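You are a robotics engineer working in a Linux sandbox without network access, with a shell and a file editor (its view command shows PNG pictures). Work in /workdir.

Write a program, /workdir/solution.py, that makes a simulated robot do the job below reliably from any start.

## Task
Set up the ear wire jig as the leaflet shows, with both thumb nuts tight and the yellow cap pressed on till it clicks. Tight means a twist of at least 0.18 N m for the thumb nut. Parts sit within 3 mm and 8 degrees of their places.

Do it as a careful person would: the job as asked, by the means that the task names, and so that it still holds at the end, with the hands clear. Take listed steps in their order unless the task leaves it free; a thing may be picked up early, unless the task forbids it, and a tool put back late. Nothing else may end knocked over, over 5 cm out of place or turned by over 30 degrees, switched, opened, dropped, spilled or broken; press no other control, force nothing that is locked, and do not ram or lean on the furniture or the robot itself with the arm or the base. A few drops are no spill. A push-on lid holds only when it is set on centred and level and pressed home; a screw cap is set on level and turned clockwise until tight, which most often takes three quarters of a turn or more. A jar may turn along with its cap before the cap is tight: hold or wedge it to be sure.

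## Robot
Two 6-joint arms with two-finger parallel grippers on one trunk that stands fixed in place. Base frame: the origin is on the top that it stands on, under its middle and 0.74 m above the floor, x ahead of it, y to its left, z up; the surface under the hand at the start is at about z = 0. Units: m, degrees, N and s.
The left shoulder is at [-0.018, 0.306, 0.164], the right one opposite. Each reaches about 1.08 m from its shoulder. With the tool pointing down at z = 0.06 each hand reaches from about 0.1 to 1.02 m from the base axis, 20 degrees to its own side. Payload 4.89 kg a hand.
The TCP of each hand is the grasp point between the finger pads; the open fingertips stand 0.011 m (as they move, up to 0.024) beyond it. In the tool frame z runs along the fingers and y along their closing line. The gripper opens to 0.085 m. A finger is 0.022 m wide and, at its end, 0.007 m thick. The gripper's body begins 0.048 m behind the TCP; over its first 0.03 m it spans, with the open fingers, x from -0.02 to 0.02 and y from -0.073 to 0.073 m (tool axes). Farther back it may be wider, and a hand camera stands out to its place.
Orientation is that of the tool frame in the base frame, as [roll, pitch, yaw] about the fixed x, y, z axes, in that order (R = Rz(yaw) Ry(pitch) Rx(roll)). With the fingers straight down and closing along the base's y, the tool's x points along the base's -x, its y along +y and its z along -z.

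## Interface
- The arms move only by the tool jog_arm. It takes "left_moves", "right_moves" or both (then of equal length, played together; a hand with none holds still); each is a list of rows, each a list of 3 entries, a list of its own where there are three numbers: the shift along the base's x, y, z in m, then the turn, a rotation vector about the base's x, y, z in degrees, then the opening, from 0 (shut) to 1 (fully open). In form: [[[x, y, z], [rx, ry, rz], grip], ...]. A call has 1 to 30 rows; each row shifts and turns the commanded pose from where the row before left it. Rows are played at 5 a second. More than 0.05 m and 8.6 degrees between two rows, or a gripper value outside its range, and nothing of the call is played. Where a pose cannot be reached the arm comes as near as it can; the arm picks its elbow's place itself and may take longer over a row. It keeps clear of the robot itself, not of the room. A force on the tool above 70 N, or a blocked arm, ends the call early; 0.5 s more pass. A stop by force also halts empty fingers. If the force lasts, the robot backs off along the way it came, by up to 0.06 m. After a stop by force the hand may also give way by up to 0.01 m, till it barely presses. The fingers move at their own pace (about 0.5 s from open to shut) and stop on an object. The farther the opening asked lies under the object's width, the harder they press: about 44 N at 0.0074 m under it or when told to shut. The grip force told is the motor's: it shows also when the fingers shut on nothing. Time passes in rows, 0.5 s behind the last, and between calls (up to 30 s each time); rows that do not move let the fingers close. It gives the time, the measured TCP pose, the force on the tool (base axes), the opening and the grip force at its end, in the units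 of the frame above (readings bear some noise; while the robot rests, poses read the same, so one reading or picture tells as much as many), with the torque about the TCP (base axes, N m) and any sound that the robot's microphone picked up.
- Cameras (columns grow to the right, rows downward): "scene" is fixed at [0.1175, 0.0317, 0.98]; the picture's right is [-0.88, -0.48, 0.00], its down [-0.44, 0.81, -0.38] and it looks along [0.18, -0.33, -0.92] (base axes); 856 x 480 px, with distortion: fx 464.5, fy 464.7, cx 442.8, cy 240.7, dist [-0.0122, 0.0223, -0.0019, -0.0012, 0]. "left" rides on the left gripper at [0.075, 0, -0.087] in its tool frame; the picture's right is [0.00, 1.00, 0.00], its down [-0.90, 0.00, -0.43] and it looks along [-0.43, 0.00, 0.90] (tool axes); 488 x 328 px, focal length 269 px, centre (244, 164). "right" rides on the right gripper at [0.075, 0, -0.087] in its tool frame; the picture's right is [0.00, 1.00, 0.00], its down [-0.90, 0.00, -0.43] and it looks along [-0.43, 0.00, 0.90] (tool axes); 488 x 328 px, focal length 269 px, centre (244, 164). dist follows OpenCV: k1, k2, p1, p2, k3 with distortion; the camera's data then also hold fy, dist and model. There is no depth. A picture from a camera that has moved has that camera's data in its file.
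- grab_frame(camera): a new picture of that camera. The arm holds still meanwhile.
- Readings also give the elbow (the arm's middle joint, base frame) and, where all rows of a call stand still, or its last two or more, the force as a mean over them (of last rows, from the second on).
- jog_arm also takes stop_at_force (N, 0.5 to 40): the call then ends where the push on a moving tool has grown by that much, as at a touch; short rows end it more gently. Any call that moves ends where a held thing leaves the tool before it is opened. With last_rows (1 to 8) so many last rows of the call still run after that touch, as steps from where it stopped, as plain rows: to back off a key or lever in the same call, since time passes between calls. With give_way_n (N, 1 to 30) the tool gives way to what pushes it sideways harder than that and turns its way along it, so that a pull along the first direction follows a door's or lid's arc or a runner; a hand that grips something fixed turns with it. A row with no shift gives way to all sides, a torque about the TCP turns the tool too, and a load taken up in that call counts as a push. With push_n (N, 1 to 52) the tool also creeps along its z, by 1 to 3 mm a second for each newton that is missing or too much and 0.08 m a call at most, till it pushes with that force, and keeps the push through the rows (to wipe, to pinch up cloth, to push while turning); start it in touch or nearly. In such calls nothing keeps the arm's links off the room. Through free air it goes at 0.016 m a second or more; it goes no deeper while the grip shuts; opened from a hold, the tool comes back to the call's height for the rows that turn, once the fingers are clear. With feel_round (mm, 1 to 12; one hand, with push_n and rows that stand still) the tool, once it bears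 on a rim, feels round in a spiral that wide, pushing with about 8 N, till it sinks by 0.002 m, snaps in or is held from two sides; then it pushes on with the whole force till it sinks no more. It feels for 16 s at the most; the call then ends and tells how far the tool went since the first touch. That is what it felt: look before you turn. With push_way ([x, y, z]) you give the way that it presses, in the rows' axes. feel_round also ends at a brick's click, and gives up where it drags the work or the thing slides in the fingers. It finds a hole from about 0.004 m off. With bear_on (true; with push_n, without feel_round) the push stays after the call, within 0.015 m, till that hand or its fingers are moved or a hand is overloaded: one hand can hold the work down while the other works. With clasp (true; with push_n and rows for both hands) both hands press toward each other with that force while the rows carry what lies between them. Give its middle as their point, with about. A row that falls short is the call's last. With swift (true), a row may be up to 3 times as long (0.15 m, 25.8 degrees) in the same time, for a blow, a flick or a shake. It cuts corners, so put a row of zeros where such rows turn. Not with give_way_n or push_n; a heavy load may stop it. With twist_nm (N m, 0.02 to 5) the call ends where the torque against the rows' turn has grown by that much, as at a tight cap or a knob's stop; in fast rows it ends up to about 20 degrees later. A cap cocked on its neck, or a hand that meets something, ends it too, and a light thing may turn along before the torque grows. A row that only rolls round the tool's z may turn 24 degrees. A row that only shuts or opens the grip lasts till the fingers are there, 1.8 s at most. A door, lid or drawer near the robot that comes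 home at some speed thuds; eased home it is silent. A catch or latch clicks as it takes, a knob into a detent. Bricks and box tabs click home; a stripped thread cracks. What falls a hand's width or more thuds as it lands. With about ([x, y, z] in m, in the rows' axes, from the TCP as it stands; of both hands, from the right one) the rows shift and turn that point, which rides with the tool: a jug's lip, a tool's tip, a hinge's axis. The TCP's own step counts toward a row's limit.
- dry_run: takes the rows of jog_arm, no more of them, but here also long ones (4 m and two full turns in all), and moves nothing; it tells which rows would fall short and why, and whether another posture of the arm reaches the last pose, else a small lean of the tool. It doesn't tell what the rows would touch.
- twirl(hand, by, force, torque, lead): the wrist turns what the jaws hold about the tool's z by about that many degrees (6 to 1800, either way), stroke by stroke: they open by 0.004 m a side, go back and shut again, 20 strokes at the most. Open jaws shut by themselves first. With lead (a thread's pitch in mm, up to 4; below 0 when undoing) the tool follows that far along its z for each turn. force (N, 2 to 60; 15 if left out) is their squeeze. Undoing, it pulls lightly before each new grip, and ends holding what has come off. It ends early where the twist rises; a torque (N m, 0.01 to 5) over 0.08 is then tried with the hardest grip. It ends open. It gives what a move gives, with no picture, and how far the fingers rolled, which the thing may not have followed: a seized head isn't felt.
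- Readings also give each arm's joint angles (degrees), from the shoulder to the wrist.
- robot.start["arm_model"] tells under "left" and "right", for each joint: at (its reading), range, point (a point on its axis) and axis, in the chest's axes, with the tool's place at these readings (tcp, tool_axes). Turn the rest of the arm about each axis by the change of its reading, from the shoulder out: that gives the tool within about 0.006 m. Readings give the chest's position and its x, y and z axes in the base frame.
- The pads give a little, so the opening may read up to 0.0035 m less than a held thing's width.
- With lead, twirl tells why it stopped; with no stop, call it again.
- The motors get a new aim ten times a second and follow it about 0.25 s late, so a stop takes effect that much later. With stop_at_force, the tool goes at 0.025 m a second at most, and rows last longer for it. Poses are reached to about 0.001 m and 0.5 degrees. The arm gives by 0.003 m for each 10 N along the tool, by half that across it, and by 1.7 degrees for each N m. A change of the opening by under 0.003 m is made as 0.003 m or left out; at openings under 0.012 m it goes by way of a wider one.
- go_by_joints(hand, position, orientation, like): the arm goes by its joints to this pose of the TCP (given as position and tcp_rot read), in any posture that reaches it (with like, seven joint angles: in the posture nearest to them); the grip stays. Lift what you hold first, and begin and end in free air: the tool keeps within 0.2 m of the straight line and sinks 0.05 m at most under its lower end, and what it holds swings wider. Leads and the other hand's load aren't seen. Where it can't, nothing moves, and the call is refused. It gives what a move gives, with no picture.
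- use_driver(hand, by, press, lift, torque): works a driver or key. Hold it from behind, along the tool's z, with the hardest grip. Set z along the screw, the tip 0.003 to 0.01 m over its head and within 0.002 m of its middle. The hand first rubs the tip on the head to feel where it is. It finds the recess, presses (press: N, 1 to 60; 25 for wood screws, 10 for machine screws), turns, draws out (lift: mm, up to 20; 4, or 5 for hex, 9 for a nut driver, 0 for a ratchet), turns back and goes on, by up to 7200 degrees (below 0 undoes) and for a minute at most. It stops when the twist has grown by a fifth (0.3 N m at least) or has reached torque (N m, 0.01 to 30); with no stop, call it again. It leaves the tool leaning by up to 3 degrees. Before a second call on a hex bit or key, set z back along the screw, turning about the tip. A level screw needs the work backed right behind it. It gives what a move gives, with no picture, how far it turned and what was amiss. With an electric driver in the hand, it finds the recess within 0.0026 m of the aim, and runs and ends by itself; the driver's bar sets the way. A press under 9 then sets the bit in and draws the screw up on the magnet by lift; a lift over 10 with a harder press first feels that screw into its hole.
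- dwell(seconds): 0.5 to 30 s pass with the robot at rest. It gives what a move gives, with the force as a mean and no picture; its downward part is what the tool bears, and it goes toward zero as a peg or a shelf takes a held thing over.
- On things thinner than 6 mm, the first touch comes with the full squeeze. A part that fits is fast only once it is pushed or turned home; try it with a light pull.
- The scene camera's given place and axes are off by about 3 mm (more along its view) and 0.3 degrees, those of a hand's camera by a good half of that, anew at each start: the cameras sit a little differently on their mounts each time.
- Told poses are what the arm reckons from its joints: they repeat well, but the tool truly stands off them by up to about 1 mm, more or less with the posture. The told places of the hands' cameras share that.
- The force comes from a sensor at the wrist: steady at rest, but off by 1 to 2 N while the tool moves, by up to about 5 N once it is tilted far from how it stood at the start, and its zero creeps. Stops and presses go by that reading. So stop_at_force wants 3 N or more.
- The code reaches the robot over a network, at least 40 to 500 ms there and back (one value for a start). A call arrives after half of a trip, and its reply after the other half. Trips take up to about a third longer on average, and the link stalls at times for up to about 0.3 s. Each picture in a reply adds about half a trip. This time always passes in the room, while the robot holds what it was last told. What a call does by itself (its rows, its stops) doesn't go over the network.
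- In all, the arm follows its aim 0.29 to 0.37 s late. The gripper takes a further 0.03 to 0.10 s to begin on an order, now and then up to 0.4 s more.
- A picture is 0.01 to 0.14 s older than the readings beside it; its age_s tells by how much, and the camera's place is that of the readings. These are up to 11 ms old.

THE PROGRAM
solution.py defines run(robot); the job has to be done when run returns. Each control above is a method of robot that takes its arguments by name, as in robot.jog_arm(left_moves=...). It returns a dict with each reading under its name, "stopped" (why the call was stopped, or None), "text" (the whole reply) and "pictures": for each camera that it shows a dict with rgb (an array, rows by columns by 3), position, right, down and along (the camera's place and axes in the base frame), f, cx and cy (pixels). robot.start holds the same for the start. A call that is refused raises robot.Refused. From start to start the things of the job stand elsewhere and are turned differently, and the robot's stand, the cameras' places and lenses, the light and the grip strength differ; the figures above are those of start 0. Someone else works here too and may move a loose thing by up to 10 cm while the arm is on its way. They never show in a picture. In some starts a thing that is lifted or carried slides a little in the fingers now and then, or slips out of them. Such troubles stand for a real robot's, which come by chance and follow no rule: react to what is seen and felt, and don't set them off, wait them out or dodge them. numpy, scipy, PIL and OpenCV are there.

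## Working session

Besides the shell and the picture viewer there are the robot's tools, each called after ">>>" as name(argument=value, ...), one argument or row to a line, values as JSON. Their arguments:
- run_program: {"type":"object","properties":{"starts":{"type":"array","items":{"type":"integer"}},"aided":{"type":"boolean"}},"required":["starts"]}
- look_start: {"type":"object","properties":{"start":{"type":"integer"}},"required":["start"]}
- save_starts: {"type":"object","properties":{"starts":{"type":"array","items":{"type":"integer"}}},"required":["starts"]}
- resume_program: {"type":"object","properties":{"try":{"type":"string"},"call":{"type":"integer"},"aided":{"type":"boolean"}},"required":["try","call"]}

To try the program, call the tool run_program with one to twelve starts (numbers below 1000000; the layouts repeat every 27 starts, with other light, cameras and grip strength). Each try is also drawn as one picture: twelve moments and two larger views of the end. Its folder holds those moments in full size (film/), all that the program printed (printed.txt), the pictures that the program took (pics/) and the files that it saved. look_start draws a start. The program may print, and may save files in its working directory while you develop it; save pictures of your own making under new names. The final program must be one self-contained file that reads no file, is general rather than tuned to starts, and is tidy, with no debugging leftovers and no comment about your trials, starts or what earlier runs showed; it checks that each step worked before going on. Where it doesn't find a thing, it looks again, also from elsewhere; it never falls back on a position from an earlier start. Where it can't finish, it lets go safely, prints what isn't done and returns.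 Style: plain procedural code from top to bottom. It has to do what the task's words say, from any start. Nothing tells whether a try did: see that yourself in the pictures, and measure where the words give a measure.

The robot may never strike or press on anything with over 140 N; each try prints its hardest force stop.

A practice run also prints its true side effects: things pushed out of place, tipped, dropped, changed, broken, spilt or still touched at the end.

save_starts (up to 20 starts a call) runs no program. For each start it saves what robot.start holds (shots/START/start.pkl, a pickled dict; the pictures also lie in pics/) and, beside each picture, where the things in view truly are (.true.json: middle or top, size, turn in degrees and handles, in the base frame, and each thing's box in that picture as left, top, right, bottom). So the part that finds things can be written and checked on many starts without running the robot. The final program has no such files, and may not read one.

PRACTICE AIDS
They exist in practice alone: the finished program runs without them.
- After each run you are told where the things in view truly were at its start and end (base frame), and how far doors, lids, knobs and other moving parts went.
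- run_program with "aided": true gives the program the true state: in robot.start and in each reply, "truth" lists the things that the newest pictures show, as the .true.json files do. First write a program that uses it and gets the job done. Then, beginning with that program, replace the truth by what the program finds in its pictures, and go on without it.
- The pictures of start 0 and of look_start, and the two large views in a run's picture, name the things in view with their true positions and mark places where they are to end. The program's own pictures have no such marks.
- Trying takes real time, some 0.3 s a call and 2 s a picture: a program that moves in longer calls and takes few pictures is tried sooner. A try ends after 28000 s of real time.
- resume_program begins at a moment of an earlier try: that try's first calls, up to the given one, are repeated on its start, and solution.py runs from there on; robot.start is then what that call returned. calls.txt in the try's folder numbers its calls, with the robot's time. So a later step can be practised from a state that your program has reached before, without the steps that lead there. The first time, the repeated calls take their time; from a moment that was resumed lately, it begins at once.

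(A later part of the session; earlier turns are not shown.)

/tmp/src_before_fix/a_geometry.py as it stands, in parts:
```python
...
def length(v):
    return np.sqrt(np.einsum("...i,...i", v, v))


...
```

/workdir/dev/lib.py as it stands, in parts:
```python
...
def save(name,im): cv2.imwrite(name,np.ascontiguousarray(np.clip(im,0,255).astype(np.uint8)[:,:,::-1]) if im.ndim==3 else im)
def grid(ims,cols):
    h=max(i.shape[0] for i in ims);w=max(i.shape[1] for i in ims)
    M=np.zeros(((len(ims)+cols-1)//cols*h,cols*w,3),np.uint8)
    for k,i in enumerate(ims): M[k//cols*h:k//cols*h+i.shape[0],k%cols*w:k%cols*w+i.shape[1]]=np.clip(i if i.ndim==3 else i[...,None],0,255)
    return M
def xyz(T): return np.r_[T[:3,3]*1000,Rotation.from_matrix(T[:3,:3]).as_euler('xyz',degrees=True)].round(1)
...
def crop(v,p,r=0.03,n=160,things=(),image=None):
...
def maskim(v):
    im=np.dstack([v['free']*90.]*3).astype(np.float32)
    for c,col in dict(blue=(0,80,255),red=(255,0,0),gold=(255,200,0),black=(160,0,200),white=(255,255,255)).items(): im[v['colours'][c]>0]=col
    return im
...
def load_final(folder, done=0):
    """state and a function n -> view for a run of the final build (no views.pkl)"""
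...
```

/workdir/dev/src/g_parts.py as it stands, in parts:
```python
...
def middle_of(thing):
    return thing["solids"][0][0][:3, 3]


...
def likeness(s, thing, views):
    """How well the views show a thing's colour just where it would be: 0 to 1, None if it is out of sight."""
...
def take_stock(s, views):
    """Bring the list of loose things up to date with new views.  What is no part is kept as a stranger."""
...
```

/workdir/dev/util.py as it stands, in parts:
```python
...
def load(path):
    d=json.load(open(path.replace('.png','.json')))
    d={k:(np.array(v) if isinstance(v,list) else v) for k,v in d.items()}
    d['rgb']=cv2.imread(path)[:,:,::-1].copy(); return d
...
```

View /tmp/a.png

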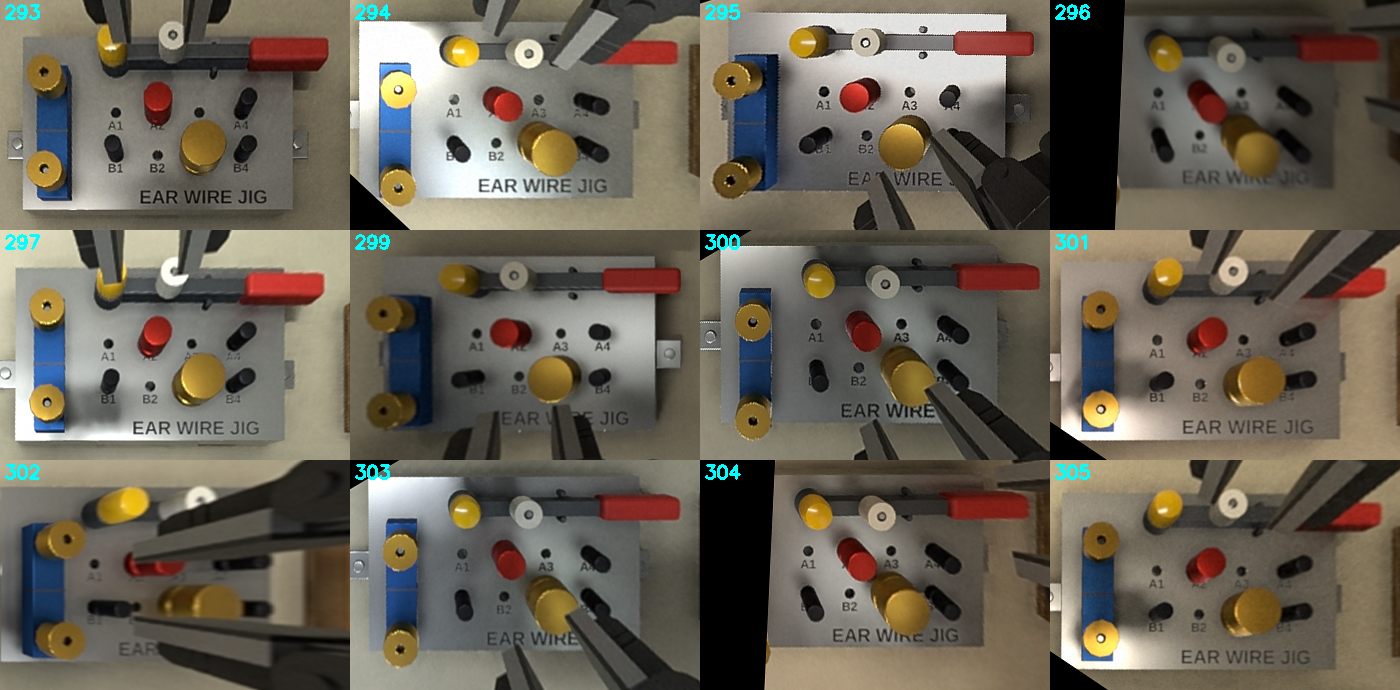

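View /workdir/runs/067_start296/film.png

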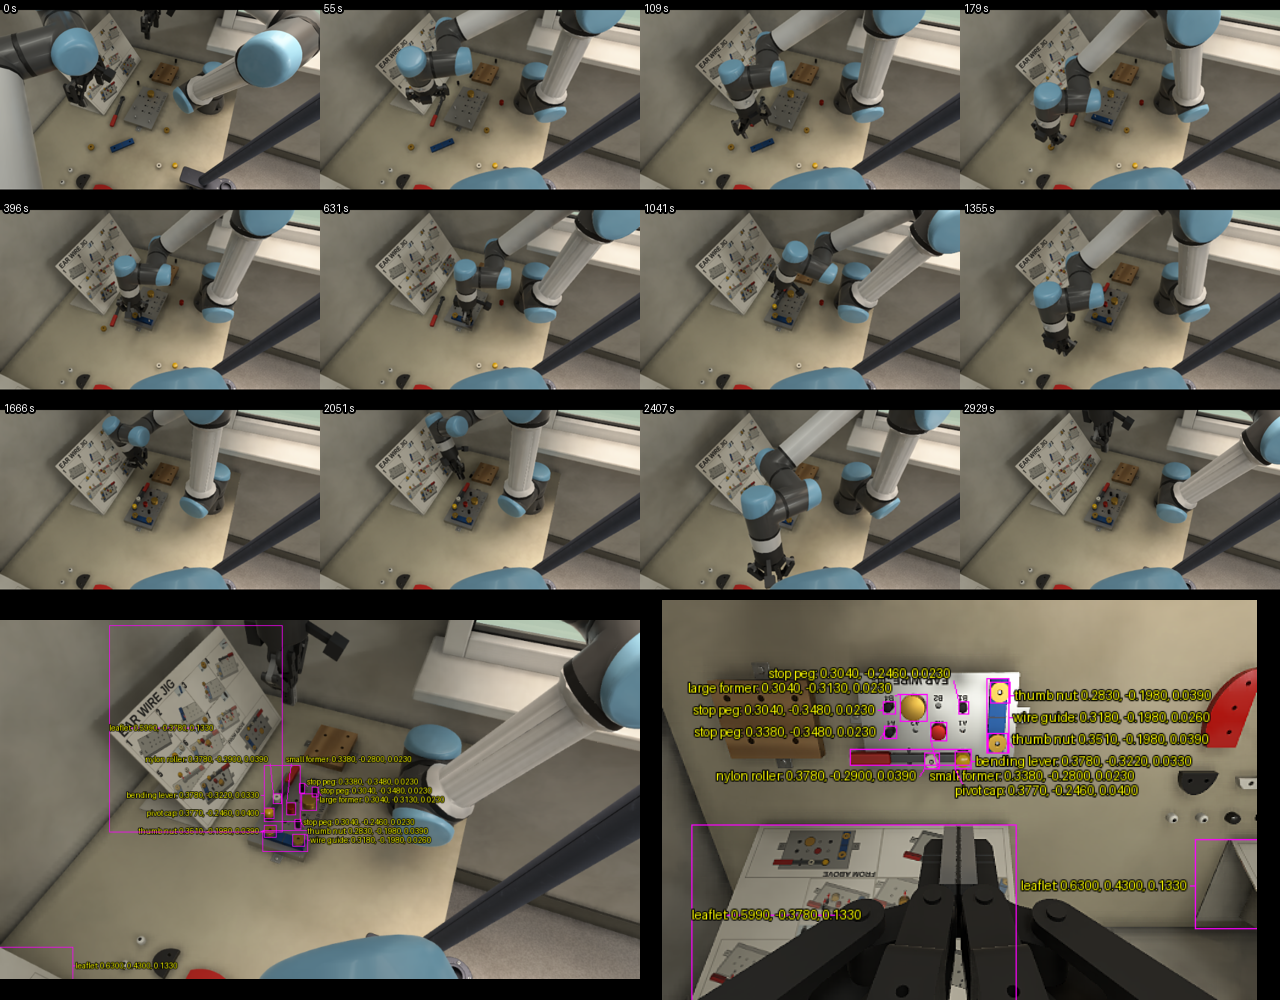

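```bash
cd /workdir && cat dev/src/g_parts.py
```

```text
# ---------------------------------------------------------------- finding the parts

RESTING = np.array([0.003, 0.003, 0.0002, 0.001, 0.001, 0.2])
LEANING = np.array([0.01, 0.01, 0.01, 0.2, 0.2, 0.2])


def thing_at(kind, T, score=1.0):
    return dict(kind=kind, pose=T, solids=placed(T, KINDS[kind]["solids"]), score=score)


def middle_of(thing):
    return thing["solids"][0][0][:3, 3]


def colour_of(thing):
    return KINDS[thing["kind"]]["colour"]


def score_of(thing):
    """How sure a thing is, with a leaning toward upright poses."""
    return thing["score"] + 0.04 * thing["pose"][2, 2]


def jig_so_far(s):
    """The solids of the plate, the rack and the parts that are in their seats."""
    return s["fixtures"][:2] + solids_of(s["seated"])


def grown(solids, by):
    return [(T, half + by, is_round) for T, half, is_round in solids]


def paint(s, view):
    """Add masks to a view: where loose parts can show, the bare bench, and each of the parts' colours."""
    height, width = view["open"].shape
    rays = rays_through(view, np.mgrid[1.5:width:4, 1.5:height:4].T)
    bench, jig, screens = (first_hit(solids, view["eye"][:3, 3], rays) for solids in (
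        s["room"][:1], s["fixtures"] + solids_of(s["seated"]), view["screens"] + s["leaflet"] + s["room"][1:]))
    for name, mask in (("free", np.minimum(bench, jig) < screens), ("bare", bench < np.minimum(jig, screens))):
        mask = cv2.resize(np.uint8(mask), (width, height), interpolation=cv2.INTER_NEAREST)
        view[name] = cv2.erode(mask & view["open"], np.ones((7, 7)))
    image = cv2.GaussianBlur(view["image"], (0, 0), 0.6) + 2
    if view["bare"].sum() > 10000:
        s["bench colour"] = np.median(image[view["bare"] > 0], axis=0)
    red, green, blue = np.moveaxis(image / s["bench colour"], 2, 0)
    light = (red + green + blue) / 3
    metre = view["f"] / view["eye"][2, 3]

    def against(operation, size):
        return light / cv2.morphologyEx(light, operation, np.ones((int(size * metre) | 1,) * 2))

    pit = against(cv2.MORPH_CLOSE, 0.009) < 0.62
    grey = (green > 0.72 * red) & (blue > 0.72 * green) & (blue < 1.6 * red)
    pale = grey & (blue > 0.97 * red) & (light > 0.5)
    view["bright"] = np.uint8(pale & (against(cv2.MORPH_OPEN, 0.028) > 1.24))
    # The plate is often as bright as the roller, which then shows only as an island bounded by edges.
    even = np.uint8(pale & (cv2.morphologyEx(np.log(light), cv2.MORPH_GRADIENT, np.ones((2, 2))) < 0.07))
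    even = cv2.erode(even, np.ones((2, 2)), anchor=(0, 0))
    _, labels, stats, _ = cv2.connectedComponentsWithStats(even, connectivity=4)
    island = cv2.dilate(np.uint8(stats[:, 2:4].max(1) < 0.03 * metre)[labels], np.ones((5, 5)))
    view["colours"] = {name: np.uint8(mask) & view["free"] for name, mask in dict(
        blue=(blue > 1.7 * red) & (blue > 0.25),
        red=green < 0.55 * red,
        gold=(blue < np.interp(light, [1.1, 1.6], [0.63, 0.88]) * green) & (green > 0.62 * red) & ~pit,
        black=grey & (against(cv2.MORPH_CLOSE, 0.028) < 0.55),
        white=view["bright"] & (island | view["bare"])).items()}


def likeness(s, thing, views):
    """How well the views show a thing's colour just where it would be: 0 to 1, None if it is out of sight."""
    kind, body = KINDS[thing["kind"]], thing["solids"][:1]
    top = middle_of(thing)[2] + (np.abs(body[0][0][2, :3]) * body[0][1]).max()
    scores, weights = [], []
    for view in views:
        eye = view["eye"][:3, 3]
        if not sample(view["free"], pixels(view, middle_of(thing))[None, None]):
            continue
        across = np.linalg.svd([middle_of(thing) - eye])[2][1:] * (length(body[0][1]) + 0.004)
        spots = middle_of(thing) + np.mgrid[-1:1:40j, -1:1:40j].T @ across
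        at, rays = pixels(view, spots), spots - eye
        depth, around = first_hit(body, eye, rays), first_hit(grown(body, 0.004), eye, rays) < np.inf
        inside = depth < np.inf
        hits = eye + np.where(inside, depth, 0)[..., None] * rays
        counted = around & (sample(view["free"], at) > 0) & ~(inside & (first_hit(jig_so_far(s), eye, rays) < depth))
        share = (counted & inside).sum() / inside.sum()
        if kind["colour"] == "white":
            counted &= ~inside | (hits[..., 2] > top - 0.003)
        if kind["pinned"]:
            inside &= first_hit(thing["solids"][1:], eye, rays) > depth
        for x, y, radius, z in kind["bores"]:
            inside &= length(hits - apply(thing["pose"], np.array([x, y, z]) * MM)) > radius * MM
        if share > 0.5:
            masks = [view["colours"][kind["colour"]]] + [view["bright"]] * (kind["colour"] == "white")
            scores.append(max((counted & inside & shown).sum() / max(1, (counted & (inside | shown)).sum())
                              for shown in (sample(mask, at) > 0 for mask in masks)))
            weights.append(share ** 2 / length(middle_of(thing) - eye))
    return np.average(scores, weights=weights) if scores else None


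def part_edges(kind):
    drawing = KINDS[kind]
    return lambda eye: outline(drawing["solids"], drawing["bores"], eye, 0.0015 if drawing["round"] else 0.003)


def groove_vote(view, T):
    """Above zero if a view shows the grey groove across a wire guide's top, below zero if the top is plain."""
    spots = apply(T, np.mgrid[-6:6.1:0.5, -7:7.1, 12:13].T[0] * MM)
    if angle_between(view["eye"][:3, 3] - T[:3, 3], T[:3, 2]) > 72 or not in_sight(view, spots[:, 12]).all():
        return 0
    red, _, blue = sample(view["image"], pixels(view, spots), cv2.INTER_LINEAR).mean(0).T + 2
    contrast = (red / blue)[6:-6].max() - (red / blue)[[0, -1]].max()
    return min(contrast - 0.08, 0.2) * (contrast > -0.04)


def flat_vote(view, T):
    """Above zero if a view shows a thumb nut's top to be flat, below zero if it shows the step of a boss there."""
    turn, radius = np.mgrid[0:2 * np.pi:25j, 5.5:10.2:6j]
    spots = apply(T, np.dstack([radius * np.cos(turn), radius * np.sin(turn), 15 + 0 * turn]) * MM)
    if angle_between(view["eye"][:3, 3] - T[:3, 3], T[:3, 2]) > 58 or not in_sight(view, spots[:, -1]).all():
        return 0
    light = np.log(sample(view["image"], pixels(view, spots), cv2.INTER_LINEAR).sum(2) + 6)
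    bends = np.abs(light[:, :2] + light[:, 4:] - 2 * light[:, 2:4]).max(1)
    return max(0.3 - np.percentile(bends, 90), -0.3)


def pin_vote(view, T, kind):
    """Above zero if a view shows a part's colour hidden where its pin would stand before its head."""
    eye, spots = view["eye"][:3, 3], apply(T, np.linspace(0, 0.0135, 12)[:, None] * UP)
    depth = first_hit(grown(placed(T, KINDS[kind]["solids"][:1]), -MM), eye, spots - eye)
    free, shown = (sample(mask, pixels(view, spots)[None])[0]
                   for mask in (view["free"], view["colours"][KINDS[kind]["colour"]]))
    return (free * (0.2 - shown))[(depth > 1) & (depth < np.inf)].sum()


def right_way_round(kind, T, views):
    """A part's pose, turned over if several views show that its groove, boss or pin is on the other side."""
    if len(views) > 1 and kind == "wire guide":
        return max(T, T @ pose(z=0.012, roll=180), key=lambda each: sum(groove_vote(view, each) for view in views))
    if len(views) > 1 and kind == "thumb nut":
        return max(T, T @ pose(z=0.015, roll=180), key=lambda each: sum(flat_vote(view, each) for view in views))
    if len(views) > 1 and KINDS[kind]["pinned"]:
        over = T @ pose(z=2 * KINDS[kind]["solids"][0][0][2, 3], roll=180)
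        votes = np.array([pin_vote(view, over, kind) for view in views])
        if (votes > 0).sum() > 1 and votes.sum() > max(0, sum(pin_vote(view, T, kind) for view in views)):
            return over
    return T


def can_be_there(s, thing):
    """Whether a thing is clear of all that is fixed.  Only a pin may be sunk, in the rack or a hole of the plate."""
    tip = apply(inverse(s["jig"]), thing["pose"][:3, 3])
    at_a_hole = distance(RACK, tip) < 0 or length(np.array([*HOLES.values()]) * MM - tip[:2]).min() < 0.004
    rim = rim_points(thing["solids"][:1] if KINDS[thing["kind"]]["pinned"] and at_a_hole else thing["solids"])
    return min(distance(solid, rim).min() for solid in PEDESTAL + s["room"] + s["fixtures"][:2]) > -0.004


def refined(s, thing, views, spread=RESTING, reaches=(5, 3.5, 2.5, 1.5)):
    """A thing fitted to the edges in the nearest views, and scored by its edges and colour, if it can be there."""
    views = [view for view in views if in_sight(view, middle_of(thing)[None], s["room"] + s["leaflet"])[0]]
    views = sorted(views, key=lambda view: length(view["eye"][:3, 3] - middle_of(thing)))[:4]
    T, _, support = fit(views, part_edges(thing["kind"]), thing["pose"], spread, reaches, jig_so_far(s))
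    thing = thing_at(thing["kind"], right_way_round(thing["kind"], T, views))
    score = np.sqrt(can_be_there(s, thing) * support * (likeness(s, thing, views) or 0))
    return dict(thing, score=score, support=support)


def polished(s, thing, views, spread=RESTING):
    """The best of several fits that begin a little beside a thing's pose."""
    for _ in range(3):
        about = pose(*middle_of(thing))
        turn = 0.003 / length(rim_points(thing["solids"]) - middle_of(thing)).max()
        steps = np.diag([0.003] * 3 + [turn] * 3)[spread > 0.002]
        starts = [about @ nudge(step) @ inverse(about) @ thing["pose"] for step in np.vstack([steps, -steps])]
        best = max((refined(s, thing_at(thing["kind"], T), views, spread) for T in starts), key=score_of)
        if best["score"] < thing["score"] + 0.03:
            break
        thing = best
    return thing


def rests(kind, yaws):
    """The poses in which a part can rest on a level top at z = 0."""
    if KINDS[kind]["round"]:
        turns = [pose(), pose(pitch=180)] + [pose(pitch=90, yaw=yaw) for yaw in yaws]
    else:
        turns = [pose(yaw=yaw) for yaw in yaws]
    return [shifted(T, -part_balls(kind, T)[:, 2].min() * UP) for T in turns]


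def level_under(s, point):
    return max(0.0, 0.1 - first_hit(jig_so_far(s), np.r_[point[:2], 0.1], -UP[None])[0])


def centroid(view, kind, T):
    """The middle of the patch that a part's coloured body makes in a view."""
    rim = rim_points(placed(T, KINDS[kind]["solids"][:1]))
    moments = cv2.moments(cv2.convexHull(np.float32(pixels(view, rim))))
    return np.array([moments["m10"], moments["m01"]]) / moments["m00"]


def stretch(view, spots):
    """The heading, in degrees, and the length of a patch."""
    flat = on_level(view, spots, 0.01)[:, :2]
    x, y = np.linalg.eigh(np.cov(flat.T))[1][:, 1]
    return np.degrees(np.arctan2(y, x)), np.ptp(flat @ [x, y])


def identify(s, view, spots, colour, views):
    """The part, at rest on a level top, that best explains a patch in a view, going by all the views."""
    heading, extent = stretch(view, spots)
    guesses = []
    for kind, drawing in KINDS.items():
        if drawing["colour"] != colour or not 0.3 < extent / (2 * length(drawing["solids"][0][1])) < 2.5:
            continue
        for T in rests(kind, heading + (np.arange(0, 360, 30) if drawing["round"] else np.r_[-5:6:5, 175:186:5])):
            body, whole = (T @ drawing["solids"][0][0])[:3, 3], part_balls(kind, T)[:, :3].mean(0)
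            may_sink = T[2, 2] > 0.9 and drawing["pinned"]
            for level, sunk in [(0, 0), (PLATE_TOP, 0), (0.032, 0)] + [(PLATE_TOP, 0.014)] * bool(may_sink):
                middle, top = (on_level(view, spots.mean(0), level - sunk + body[2] * n) for n in (1, 2))
                if abs(level_under(s, middle - body + whole) - level) < 0.004:
                    guess = shifted(T, middle - body)
                    shifts = [middle - on_level(view, centroid(view, kind, guess), middle[2])]
                    # Of a white part, often the top alone stands out.
                    shifts += [(top - middle) * [1, 1, 0]] if colour == "white" else []
                    guesses += [thing_at(kind, shifted(guess, shift)) for shift in shifts]
    hunch = None
    for some, least in (([view], 0.4), (views, 0.3)):
        scores = np.array([likeness(s, guess, some) or 0 for guess in guesses])
        hunch = dict(guesses[scores.argmax()], score=scores.max() / 2) if guesses else hunch
        guesses = [guesses[i] for i in np.argsort(-scores) if scores[i] > max(least, scores.max() - 0.2)]
    found = sorted((refined(s, guess, views) for guess in guesses[:12]), key=score_of)
    if found and 0.35 < found[-1]["score"] < 0.8:
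        found = [polished(s, thing, views) for thing in found[-1 if len(views) > 4 else -4:]]
    return max(found, key=score_of, default=hunch)


def identify_askew(s, view, spots, kind, views):
    """The pose of a part that best explains a patch, if it may lean or lie on anything."""
    body = KINDS[kind]["solids"][:1]
    if KINDS[kind]["round"]:
        turns = [pose(pitch=np.degrees(np.arccos(z)), yaw=137.5 * i) for i, z in enumerate(np.linspace(1, -1, 50))]
    else:
        turns = [pose(roll=roll, pitch=pitch, yaw=stretch(view, spots)[0])
                 for roll in range(0, 360, 45) for pitch in (-15, 0, 15, 90, 165, 180, 195)]
    guesses = []
    for T in turns:
        things = [thing_at(kind, shifted(T, on_level(view, spots.mean(0), height) - (T @ body[0][0])[:3, 3]))
                  for height in np.arange(0.007, 0.055, 0.006)]
        guesses.append(max((dict(thing, score=likeness(s, thing, views) or 0) for thing in things), key=score_of))
    least = max(0.35, max(guess["score"] for guess in guesses) - 0.25)
    found = []
    for guess in guesses:
        if guess["score"] > least:
            T = fit(views, lambda eye: outline(body, [], eye), guess["pose"], LEANING, (7, 4), jig_so_far(s))[0]
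            found.append(refined(s, guess if KINDS[kind]["round"] else thing_at(kind, T), views, LEANING))
    found = [polished(s, thing, views, LEANING) for thing in sorted(found, key=score_of)[-3:]]
    return max(found, key=score_of, default=None)


def patches(s, views):
    """The patches of colour in the views, as (view, pixels, colour), the best seen first."""
    found = []
    for view in views:
        inner = cv2.erode(view["free"], np.ones((5, 5)), borderValue=0)
        for colour, mask in view["colours"].items():
            count, labels, stats, centres = cv2.connectedComponentsWithStats(
                cv2.morphologyEx(mask, cv2.MORPH_OPEN, np.ones((3, 3))))
            for label in range(1, count):
                place = on_level(view, centres[label], 0.01)
                depth = (place - view["eye"][:3, 3]) @ view["eye"][:3, 2]
                if stats[label, 4] * (depth / view["f"]) ** 2 > 9e-5 and length(place - s["jig"][:3, 3]) < 0.56:
                    spots = np.argwhere(labels == label)
                    rank = length(place - view["eye"][:3, 3]) + (not inner[tuple(spots.T)].all())
                    found.append((rank + 2 * (colour in ("black", "white")), view, spots[:, ::-1], colour))
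    return [patch[1:] for patch in sorted(found, key=lambda patch: patch[0])]


def covers(things, view, spots):
    solids = grown(solids_of(things), 0.003)
    rays = rays_through(view, spots[::len(spots) // 50 + 1])
    return (first_hit(solids, view["eye"][:3, 3], rays) < np.inf).mean() > 0.6


def gap_between(thing, other):
    """The gap between two things, going by their rims and middles; below zero where they overlap."""
    return min(distance(solid, np.vstack([rim_points(b["solids"]), middle_of(b)])).min()
               for a, b in ((thing, other), (other, thing)) for solid in a["solids"])


def enter(s, thing):
    """List a thing as loose, unless its place is better explained by one that is listed."""
    rivals = [other for other in s["loose"] if gap_between(thing, other) < -0.0035]
    if all(thing["score"] > other["score"] for other in rivals):
        s["loose"] = without(s["loose"], rivals) + [thing]


def take_stock(s, views):
    """Bring the list of loose things up to date with new views.  What is no part is kept as a stranger."""
    for view in views:
        paint(s, view)
    doubtful = []
    for thing in list(s["loose"]):
        score = likeness(s, thing, views)
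        if score is not None and score < 0.65:
            doubtful.append(thing)
            thing["score"] = min(thing["score"], (thing["score"] + score) / 2)
            if score < 0.3:
                s["loose"] = without(s["loose"], [thing])
    for name in ("strangers", "hunches"):
        s[name] = [thing for thing in s[name]
                   if not any(in_sight(view, middle_of(thing)[None], margin=40)[0] for view in views)]
    unknown = []
    for view, spots, colour in patches(s, views):
        known = [thing for thing in without(s["loose"], doubtful) + s["seated"]
                 if colour in (colour_of(thing), "black", "white")]
        if not covers(known, view, spots):
            thing = identify(s, view, spots, colour, views)
            if thing and thing["score"] > 0.5:
                enter(s, thing)
                continue
            if thing:
                s["hunches"].append(thing)
            if colour != "white" and view["bare"][tuple(spots.T[::-1])].mean() > 0.9:
                unknown.append((view, spots))
    for view, spots in unknown:
        (x, y), size, yaw = cv2.minAreaRect(np.float32(on_level(view, spots, 0.008)[:, :2] / MM))
        if min(size) > 12 and not covers(s["loose"] + s["strangers"], view, spots):
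            box = pose(x * MM, y * MM, 0.007, yaw=yaw), np.r_[size, 14] * MM / 2, False
            s["strangers"].append(dict(solids=[box]))


def survey(s, views=()):
    """Look the whole bench over, each time from other places."""
    views, turn = list(views), next(s["turns"])
    lean, side, away, near = [(0, None, 0.3, -0.16), (28, 90, 0.3, -0.2), (15, 270, 0.36, -0.12)][turn % 3]
    ys = np.linspace(0.3, -0.3, 4) if turn == 0 else np.linspace(0.42, -0.3, 5)
    for x, y in [(0.1, y) for y in ys] + [(near, y) for y in ys[::-1]]:
        with contextlib.suppress(NoWay):
            views.append(look_at(s, apply(s["jig"], [x, y, 0.01]), away, lean, side))
    take_stock(s, views)


def look_round(s, thing, lean=28, views=()):
    """Add two close views of a thing, from new sides, to some views."""
    rim = rim_points(thing["solids"])
    point, away = (rim.min(0) + rim.max(0)) / 2, 0.18 + 0.4 * np.ptp(rim, axis=0).max()
    for _ in range(2):
        views = [*views, look_at(s, point, away, lean, unlike=views)]
        paint(s, views[-1])
    return views


def examine(s, thing, kind):
    """Look closely at where a thing was seen, and list anew what lies there.

    If nothing sure is seen at rest there, more views are taken, and a part of that kind is sought in any pose.
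    """
    def here(point):
        return length((point - middle_of(thing))[:2]) < 0.035

    views = []
    for _ in range(2):
        views = look_round(s, thing, views=views)
        s["loose"] = [other for other in s["loose"] if gap_between(thing, other) > -0.0035]
        take_stock(s, views)
        again = refined(s, thing, views)
        if again["score"] > 0.5:
            enter(s, again)
        best = max((other["score"] for other in s["loose"]
                    if here(middle_of(other)) and colour_of(other) == KINDS[kind]["colour"]), default=0.45)
        if best > 0.76:
            return
    near = [(view, spots) for view, spots, colour in patches(s, views)
            if colour == KINDS[kind]["colour"] and here(on_level(view, spots.mean(0), middle_of(thing)[2]))]
    for view, spots in near[:2]:
        askew = identify_askew(s, view, spots, kind, views)
        if askew and askew["score"] > best + 0.06:
            best = askew["score"]
            enter(s, askew)


def among(thing, places):
    return sum(length((middle_of(thing) - place)[:2]) < 0.03 for place in places)


def trust(s, thing):
    """How sure a thing is one of the jig's parts: less so where a grip has failed, or far off among other work."""
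    far_off = np.interp(length(middle_of(thing) - s["jig"][:3, 3]), [0.38, 0.44], [0, 0.12])
    return thing["score"] - far_off - min(0.04 * among(thing, s["tried"]), 0.16)


def find(s, kind):
    """A loose part of a kind, freshly seen from close by.  The longer the search, the less sure it has to be."""
    def turn(thing):
        on_the_jig = distance(s["fixtures"][0], middle_of(thing)) < 0.025
        return -trust(s, thing) - (on_the_jig and trust(s, thing) > 0.7)

    ever = []
    for least in (0.69, 0.65, 0.61, 0.57, 0.54):
        lately = []
        for looks_left in range(8, -1, -1):
            things = sorted((thing for thing in s["loose"] if thing["kind"] == kind), key=turn)
            leads = [thing for thing in things if not among(thing, lately)]
            for thing in without(things, leads):
                if trust(s, thing) > (0.75 if leads and looks_left else least):
                    return thing
            leads += sorted((thing for thing in s["loose"] + s["hunches"] if colour_of(thing) == KINDS[kind]["colour"]
                             and 0.2 < trust(s, thing) < 0.75 and not among(thing, ever)), key=turn)
            if not leads or not looks_left:
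                break
            lately.append(middle_of(leads[0]))
            ever.append(middle_of(leads[0]))
            leads[0]["score"] = min(leads[0]["score"], 0.5)
            with contextlib.suppress(NoWay):
                examine(s, leads[0], kind)
        survey(s)
    raise Lost(f"no {kind} was found")
```

```bash
cd /workdir && cat dev/lib.py; ls runs/067_start296/pics | wc -l; ls runs/067_start296/pics | sed -n '1,6p;$p'; cat runs/067_start296/pics/$(ls runs/067_start296/pics | grep json | tail -1) | head -c 700
```

```text
# loads the solution's sources into the caller's namespace, plus helpers to load saved pictures as views
import glob,pickle,json,os,sys,time
for _f in sorted(glob.glob('/workdir/dev/src/[a-y]*.py')): exec(compile(open(_f).read(),_f,'exec'))
np.set_printoptions(suppress=True,precision=4,linewidth=160)
def picture(path):
    d=json.load(open(path.replace('.png','.json')))
    d={k:(np.array(v) if isinstance(v,list) else v) for k,v in d.items()}
    d['rgb']=cv2.imread(path)[:,:,::-1].copy(); return d
def blank(): return dict(room=[],leaflet=[],fixtures=[],loose=[],strangers=[],hunches=[],tried=[],seated=[],held=None,barred=[],opening=0.085,width=0.085,mount=np.eye(4))
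def save(name,im): cv2.imwrite(name,np.ascontiguousarray(np.clip(im,0,255).astype(np.uint8)[:,:,::-1]) if im.ndim==3 else im)
def grid(ims,cols):
    h=max(i.shape[0] for i in ims);w=max(i.shape[1] for i in ims)
    M=np.zeros(((len(ims)+cols-1)//cols*h,cols*w,3),np.uint8)
    for k,i in enumerate(ims): M[k//cols*h:k//cols*h+i.shape[0],k%cols*w:k%cols*w+i.shape[1]]=np.clip(i if i.ndim==3 else i[...,None],0,255)
    return M
def xyz(T): return np.r_[T[:3,3]*1000,Rotation.from_matrix(T[:3,:3]).as_euler('xyz',degrees=True)].round(1)
OFFY=[0,-.05,-.3,0,-.3,0,0,0,-.1,-.3,-.2,-.2,0,-.15,0,-.1,0,-.2,-.3,-.05,0,-.2,-.35,-.05,0,-.2,0]
def off(s): return np.array([-.05 if s%27 in (15,22) else 0,OFFY[s%27],0])
def raw_run(folder): return sum((pickle.load(open(f,'rb')) for f in sorted(glob.glob(folder+'/views*.pkl'))),[])
def load_run(folder):
    L=raw_run(folder)
    for v in L: v['picture']['rgb']=cv2.imdecode(v['picture']['rgb'],1); v['s'].setdefault('camera',inverse(L[0]['s']['tool'])@told_pose(L[0]['picture']))
    return L
def true_things(tr):
    if isinstance(tr,dict): tr=tr.get('things') or sum([x['things'] if isinstance(x,dict) else x for x in tr.values()],[])
    return tr or []
DATA=sorted(glob.glob('/workdir/runs/01[1-3]_start*'),key=lambda f:int(f.split('start')[1])%27)
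def dataset(folder):
    """state, views (calibrated), merged truth"""
    L=load_run(folder); s=blank(); s.update(L[-1]['s']); set_jig(s,s['jig']); s.setdefault('camera',inverse(L[3]['s']['tool'])@told_pose(L[3]['picture'])); views=[]; T={}
    for v in L:
        w=make_view(dict(s,tool=v['s']['tool'],width=v['s']['width']),v['picture']); w['n']=v['n']; w['truth']=true_things(v['truth']); views.append(w)
        for t in w['truth']:
            if not any(u['name']==t['name'] and length(np.array(u['centre'])-t['centre'])<0.004 for u in T.values()): T[len(T)]=t
    return s,views,list(T.values())
def crop(v,p,r=0.03,n=160,things=(),image=None):
    rr=r/((p-v['eye'][:3,3])@v['eye'][:3,2])*v['f'];y,x=np.mgrid[-rr:rr:n*1j,-rr:rr:n*1j];c=pixels(v,p)
    im=np.clip(sample(v['image'] if image is None else image,c+np.dstack([x,y]),cv2.INTER_CUBIC),0,255)
    if image is None: im=np.clip(im*150/max(60,np.median(im)),0,255)
    im=np.ascontiguousarray(im.astype(np.uint8))
    for t in things:
        P,_=part_edges(t['kind'])(apply(inverse(t['pose']),v['eye'][:3,3]))
        for q in (pixels(v,apply(t['pose'],P))-c+rr)/(2*rr)*(n-1): cv2.circle(im,(int(round(q[0])),int(round(q[1]))),1,(0,255,255),-1)
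    return im
def maskim(v):
    im=np.dstack([v['free']*90.]*3).astype(np.float32)
    for c,col in dict(blue=(0,80,255),red=(255,0,0),gold=(255,200,0),black=(160,0,200),white=(255,255,255)).items(): im[v['colours'][c]>0]=col
    return im
def restore(v):
    """state and view of one logged picture"""
    s=blank(); s.update(v['s']); s.update({k:list(x) for k,x in v['things'].items()}); s['held']=v['held']
    w=make_view(s,v['picture']); w['n']=v['n']; w['truth']=true_things(v['truth']); return s,w
import warnings; warnings.filterwarnings('ignore',message='Gimbal')
def load_final(folder, done=0):
    """state and a function n -> view for a run of the final build (no views.pkl)"""
    k=int(folder.split('start')[1]); s=blank(); s.update(pickle.load(open('/workdir/dev/truth27.pkl','rb'))[k%27][0])
    s.update(loose=[],strangers=[],hunches=[],tried=[],held=None,barred=[],mount=np.eye(4))
    s['camera']=raw_run('/workdir/runs/058_start272')[0]['s']['camera']
    P={int(os.path.basename(p).split('_')[0]):p for p in glob.glob(folder+'/pics/*_right.png')}; N=sorted(P)
    def view(n):
        q=picture(P[n]); s['tool']=s['aim']=told_pose(q)@inverse(s['camera']); g=np.float32(q['rgb']).mean(2)
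        vs=[make_view(dict(s,width=w),q) for w in (0,.008,.013,.019,.024,.029,.034,.04,.085)]
        v=min(vs,key=lambda v:g[:260][v['open'][:260]==0].mean()); v['n']=n; return v
    best=None
    for i in range(1,6):
        vs=[view(n) for n in N[i:i+5]]
        if all(length(on_level(v,v['centre'],.02)-s['jig'][:3,3])<.08 and v['eye'][2,3]<.38 for v in vs): break
    s['mount'],T=best_mount(vs,s['jig']); set_jig(s,T); paint(s,view(N[i]))
    s['seated']=[thing_at(kind,s['jig']@T) for kind,T in STEPS[:done]]
    return s,view,N
610
000_left.json
000_left.png
000_right.json
000_right.png
000_scene.json
000_scene.png
999_right.png
{"position": [0.1693, -0.3985, 0.3101], "right": [-0.0037, 1.0, -0.0006], "down": [0.9943, 0.0037, 0.1064], "along": [0.1064, -0.0002, -0.9943], "f": 268.9, "cx": 244.0, "cy": 164.0, "age_s": 0.046}
```

```bash
cd /workdir && cat > /tmp/c.py <<'E'
exec(open('dev/lib.py').read())
s,view,N=load_final('runs/067_start296',9)
calls={int(l.split()[0]):float(l.split()[1]) for l in open('runs/067_start296/calls.txt') if l[0].isdigit()}
ims=[]
p=np.array([0.396,-0.49,0.006])
for n in N:
    if n<380: continue
    q=json.load(open(glob.glob(f'runs/067_start296/pics/{n:03d}_right.json')[0]))
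    e=np.array(q['position']);a=np.array(q['along']);c=e-a*(e[2]-.01)/a[2]
    if length(c-p)<0.04 and length(e-p)<0.25:
        v=view(n); im=crop(v,p,0.04,130); cv2.putText(im,f'{n} {calls.get(n,0):.0f}',(2,12),0,.4,(0,255,255),1); ims.append(im)
print(len(ims)); save('/tmp/a.png',grid(ims[:60],10))
E
python /tmp/c.py
```

```text
17
```

View /tmp/a.png

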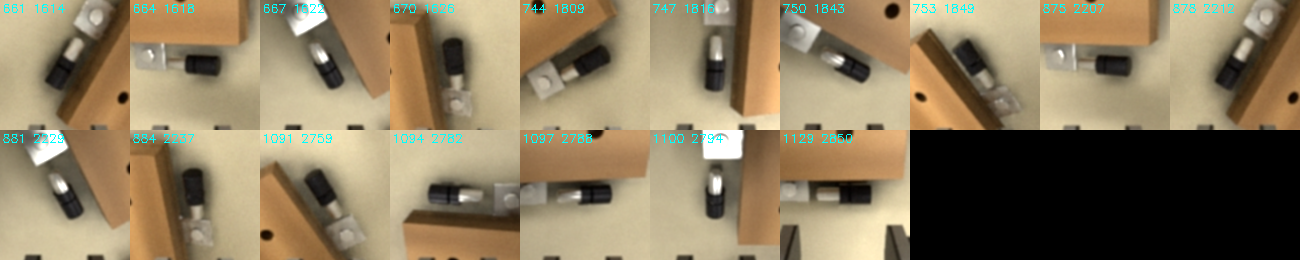

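```bash
cd /workdir && cat > /tmp/c.py <<'E'
exec(open('dev/lib.py').read())
s,view,N=load_final('runs/067_start296',10)
p=np.array([0.396,-0.49,0.006]); ims=[]
for G in ((661,664,667,670),(744,747,750,753),(1091,1094,1097,1100)):
    vs=[view(n) for n in G]; s['loose']=[]; s['hunches']=[]
    for some in (vs[:2],vs):
        s['loose']=[]; take_stock(s,some)
        L=[t for t in s['loose']+s['hunches'] if length(middle_of(t)-p)<.03]
        print(G,len(some),[(t['kind'],xyz(t['pose']),round(t['score'],2),round(t.get('support',0),2),[round(likeness(s,t,[v]) or 0,2) for v in some]) for t in L][:2])
    for v in vs: ims+=[crop(v,p,.03,170,L[:1]),crop(v,p,.03,170,image=maskim(v))]
save('/tmp/a.png',grid(ims,8))
E
python /tmp/c.py
```

```text
(661, 664, 667, 670) 2 [('stop peg', array([ 396.2, -507.7,    6.3,  179.3,   90. ,  -90.2]), np.float64(0.67), np.float64(0.6), [np.float64(0.57), np.float64(0.89)]), ('nylon roller', array([ 398.1, -526.6,    9.8,  173.5,   90. ,  -91.7]), np.float64(0.28), np.float64(0.31), [np.float64(0.49), np.float64(0.01)])]
(661, 664, 667, 670) 4 [('stop peg', array([ 395.9, -507.7,    5.9, -175.7,   90. ,  -85.5]), np.float64(0.65), np.float64(0.58), [np.float64(0.57), np.float64(0.91), np.float64(0.78), np.float64(0.6)]), ('stop peg', array([ 367.5, -505.6,    6.2, -176. ,   90. , -178.5]), np.float64(0.25), np.float64(0.2), [np.float64(0.41), 0, np.float64(0.49), np.float64(0.29)])]
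(744, 747, 750, 753) 2 [('stop peg', array([ 395.3, -507.7,    6.2, -179.4,   90. ,  -90.5]), np.float64(0.65), np.float64(0.65), [np.float64(0.64), np.float64(0.65)]), ('nylon roller', array([ 392.3, -517.5,    0.1,    0. ,    0. ,  -14.2]), np.float64(0.41), np.float64(0.34), [np.float64(0.69), np.float64(0.32)])]
(744, 747, 750, 753) 4 [('stop peg', array([ 395.4, -507.5,    5.8,    1. ,   90. ,   90.2]), np.float64(0.66), np.float64(0.64), [np.float64(0.65), np.float64(0.66), np.float64(0.73), np.float64(0.68)]), ('nylon roller', array([ 392.4, -517.6,   -0. ,    0. ,    0. ,   -0. ]), np.float64(0.3), np.float64(0.23), [np.float64(0.69), np.float64(0.33), np.float64(0.37), np.float64(0.13)])]
(1091, 1094, 1097, 1100) 2 [('stop peg', array([ 395.7, -507.5,    6.2, -177.8,   90. ,  -88.6]), np.float64(0.68), np.float64(0.59), [np.float64(0.85), np.float64(0.72)]), ('nylon roller', array([ 390.3, -519.1,    9.9, -175.3,   90. , -178.8]), np.float64(0.31), np.float64(0.24), [np.float64(0.3), np.float64(0.5)])]
(1091, 1094, 1097, 1100) 4 [('stop peg', array([ 395.7, -507.5,    6. ,  174.2,   90. ,  -96.3]), np.float64(0.69), np.float64(0.6), [np.float64(0.85), np.float64(0.73), np.float64(0.74), np.float64(0.84)]), ('nylon roller', array([ 395.1, -519. ,    9.9,  178.6,   90. ,  -69. ]), np.float64(0.24), np.float64(0.18), [np.float64(0.5), np.float64(0.07), np.float64(0.23), np.float64(0.43)])]
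```

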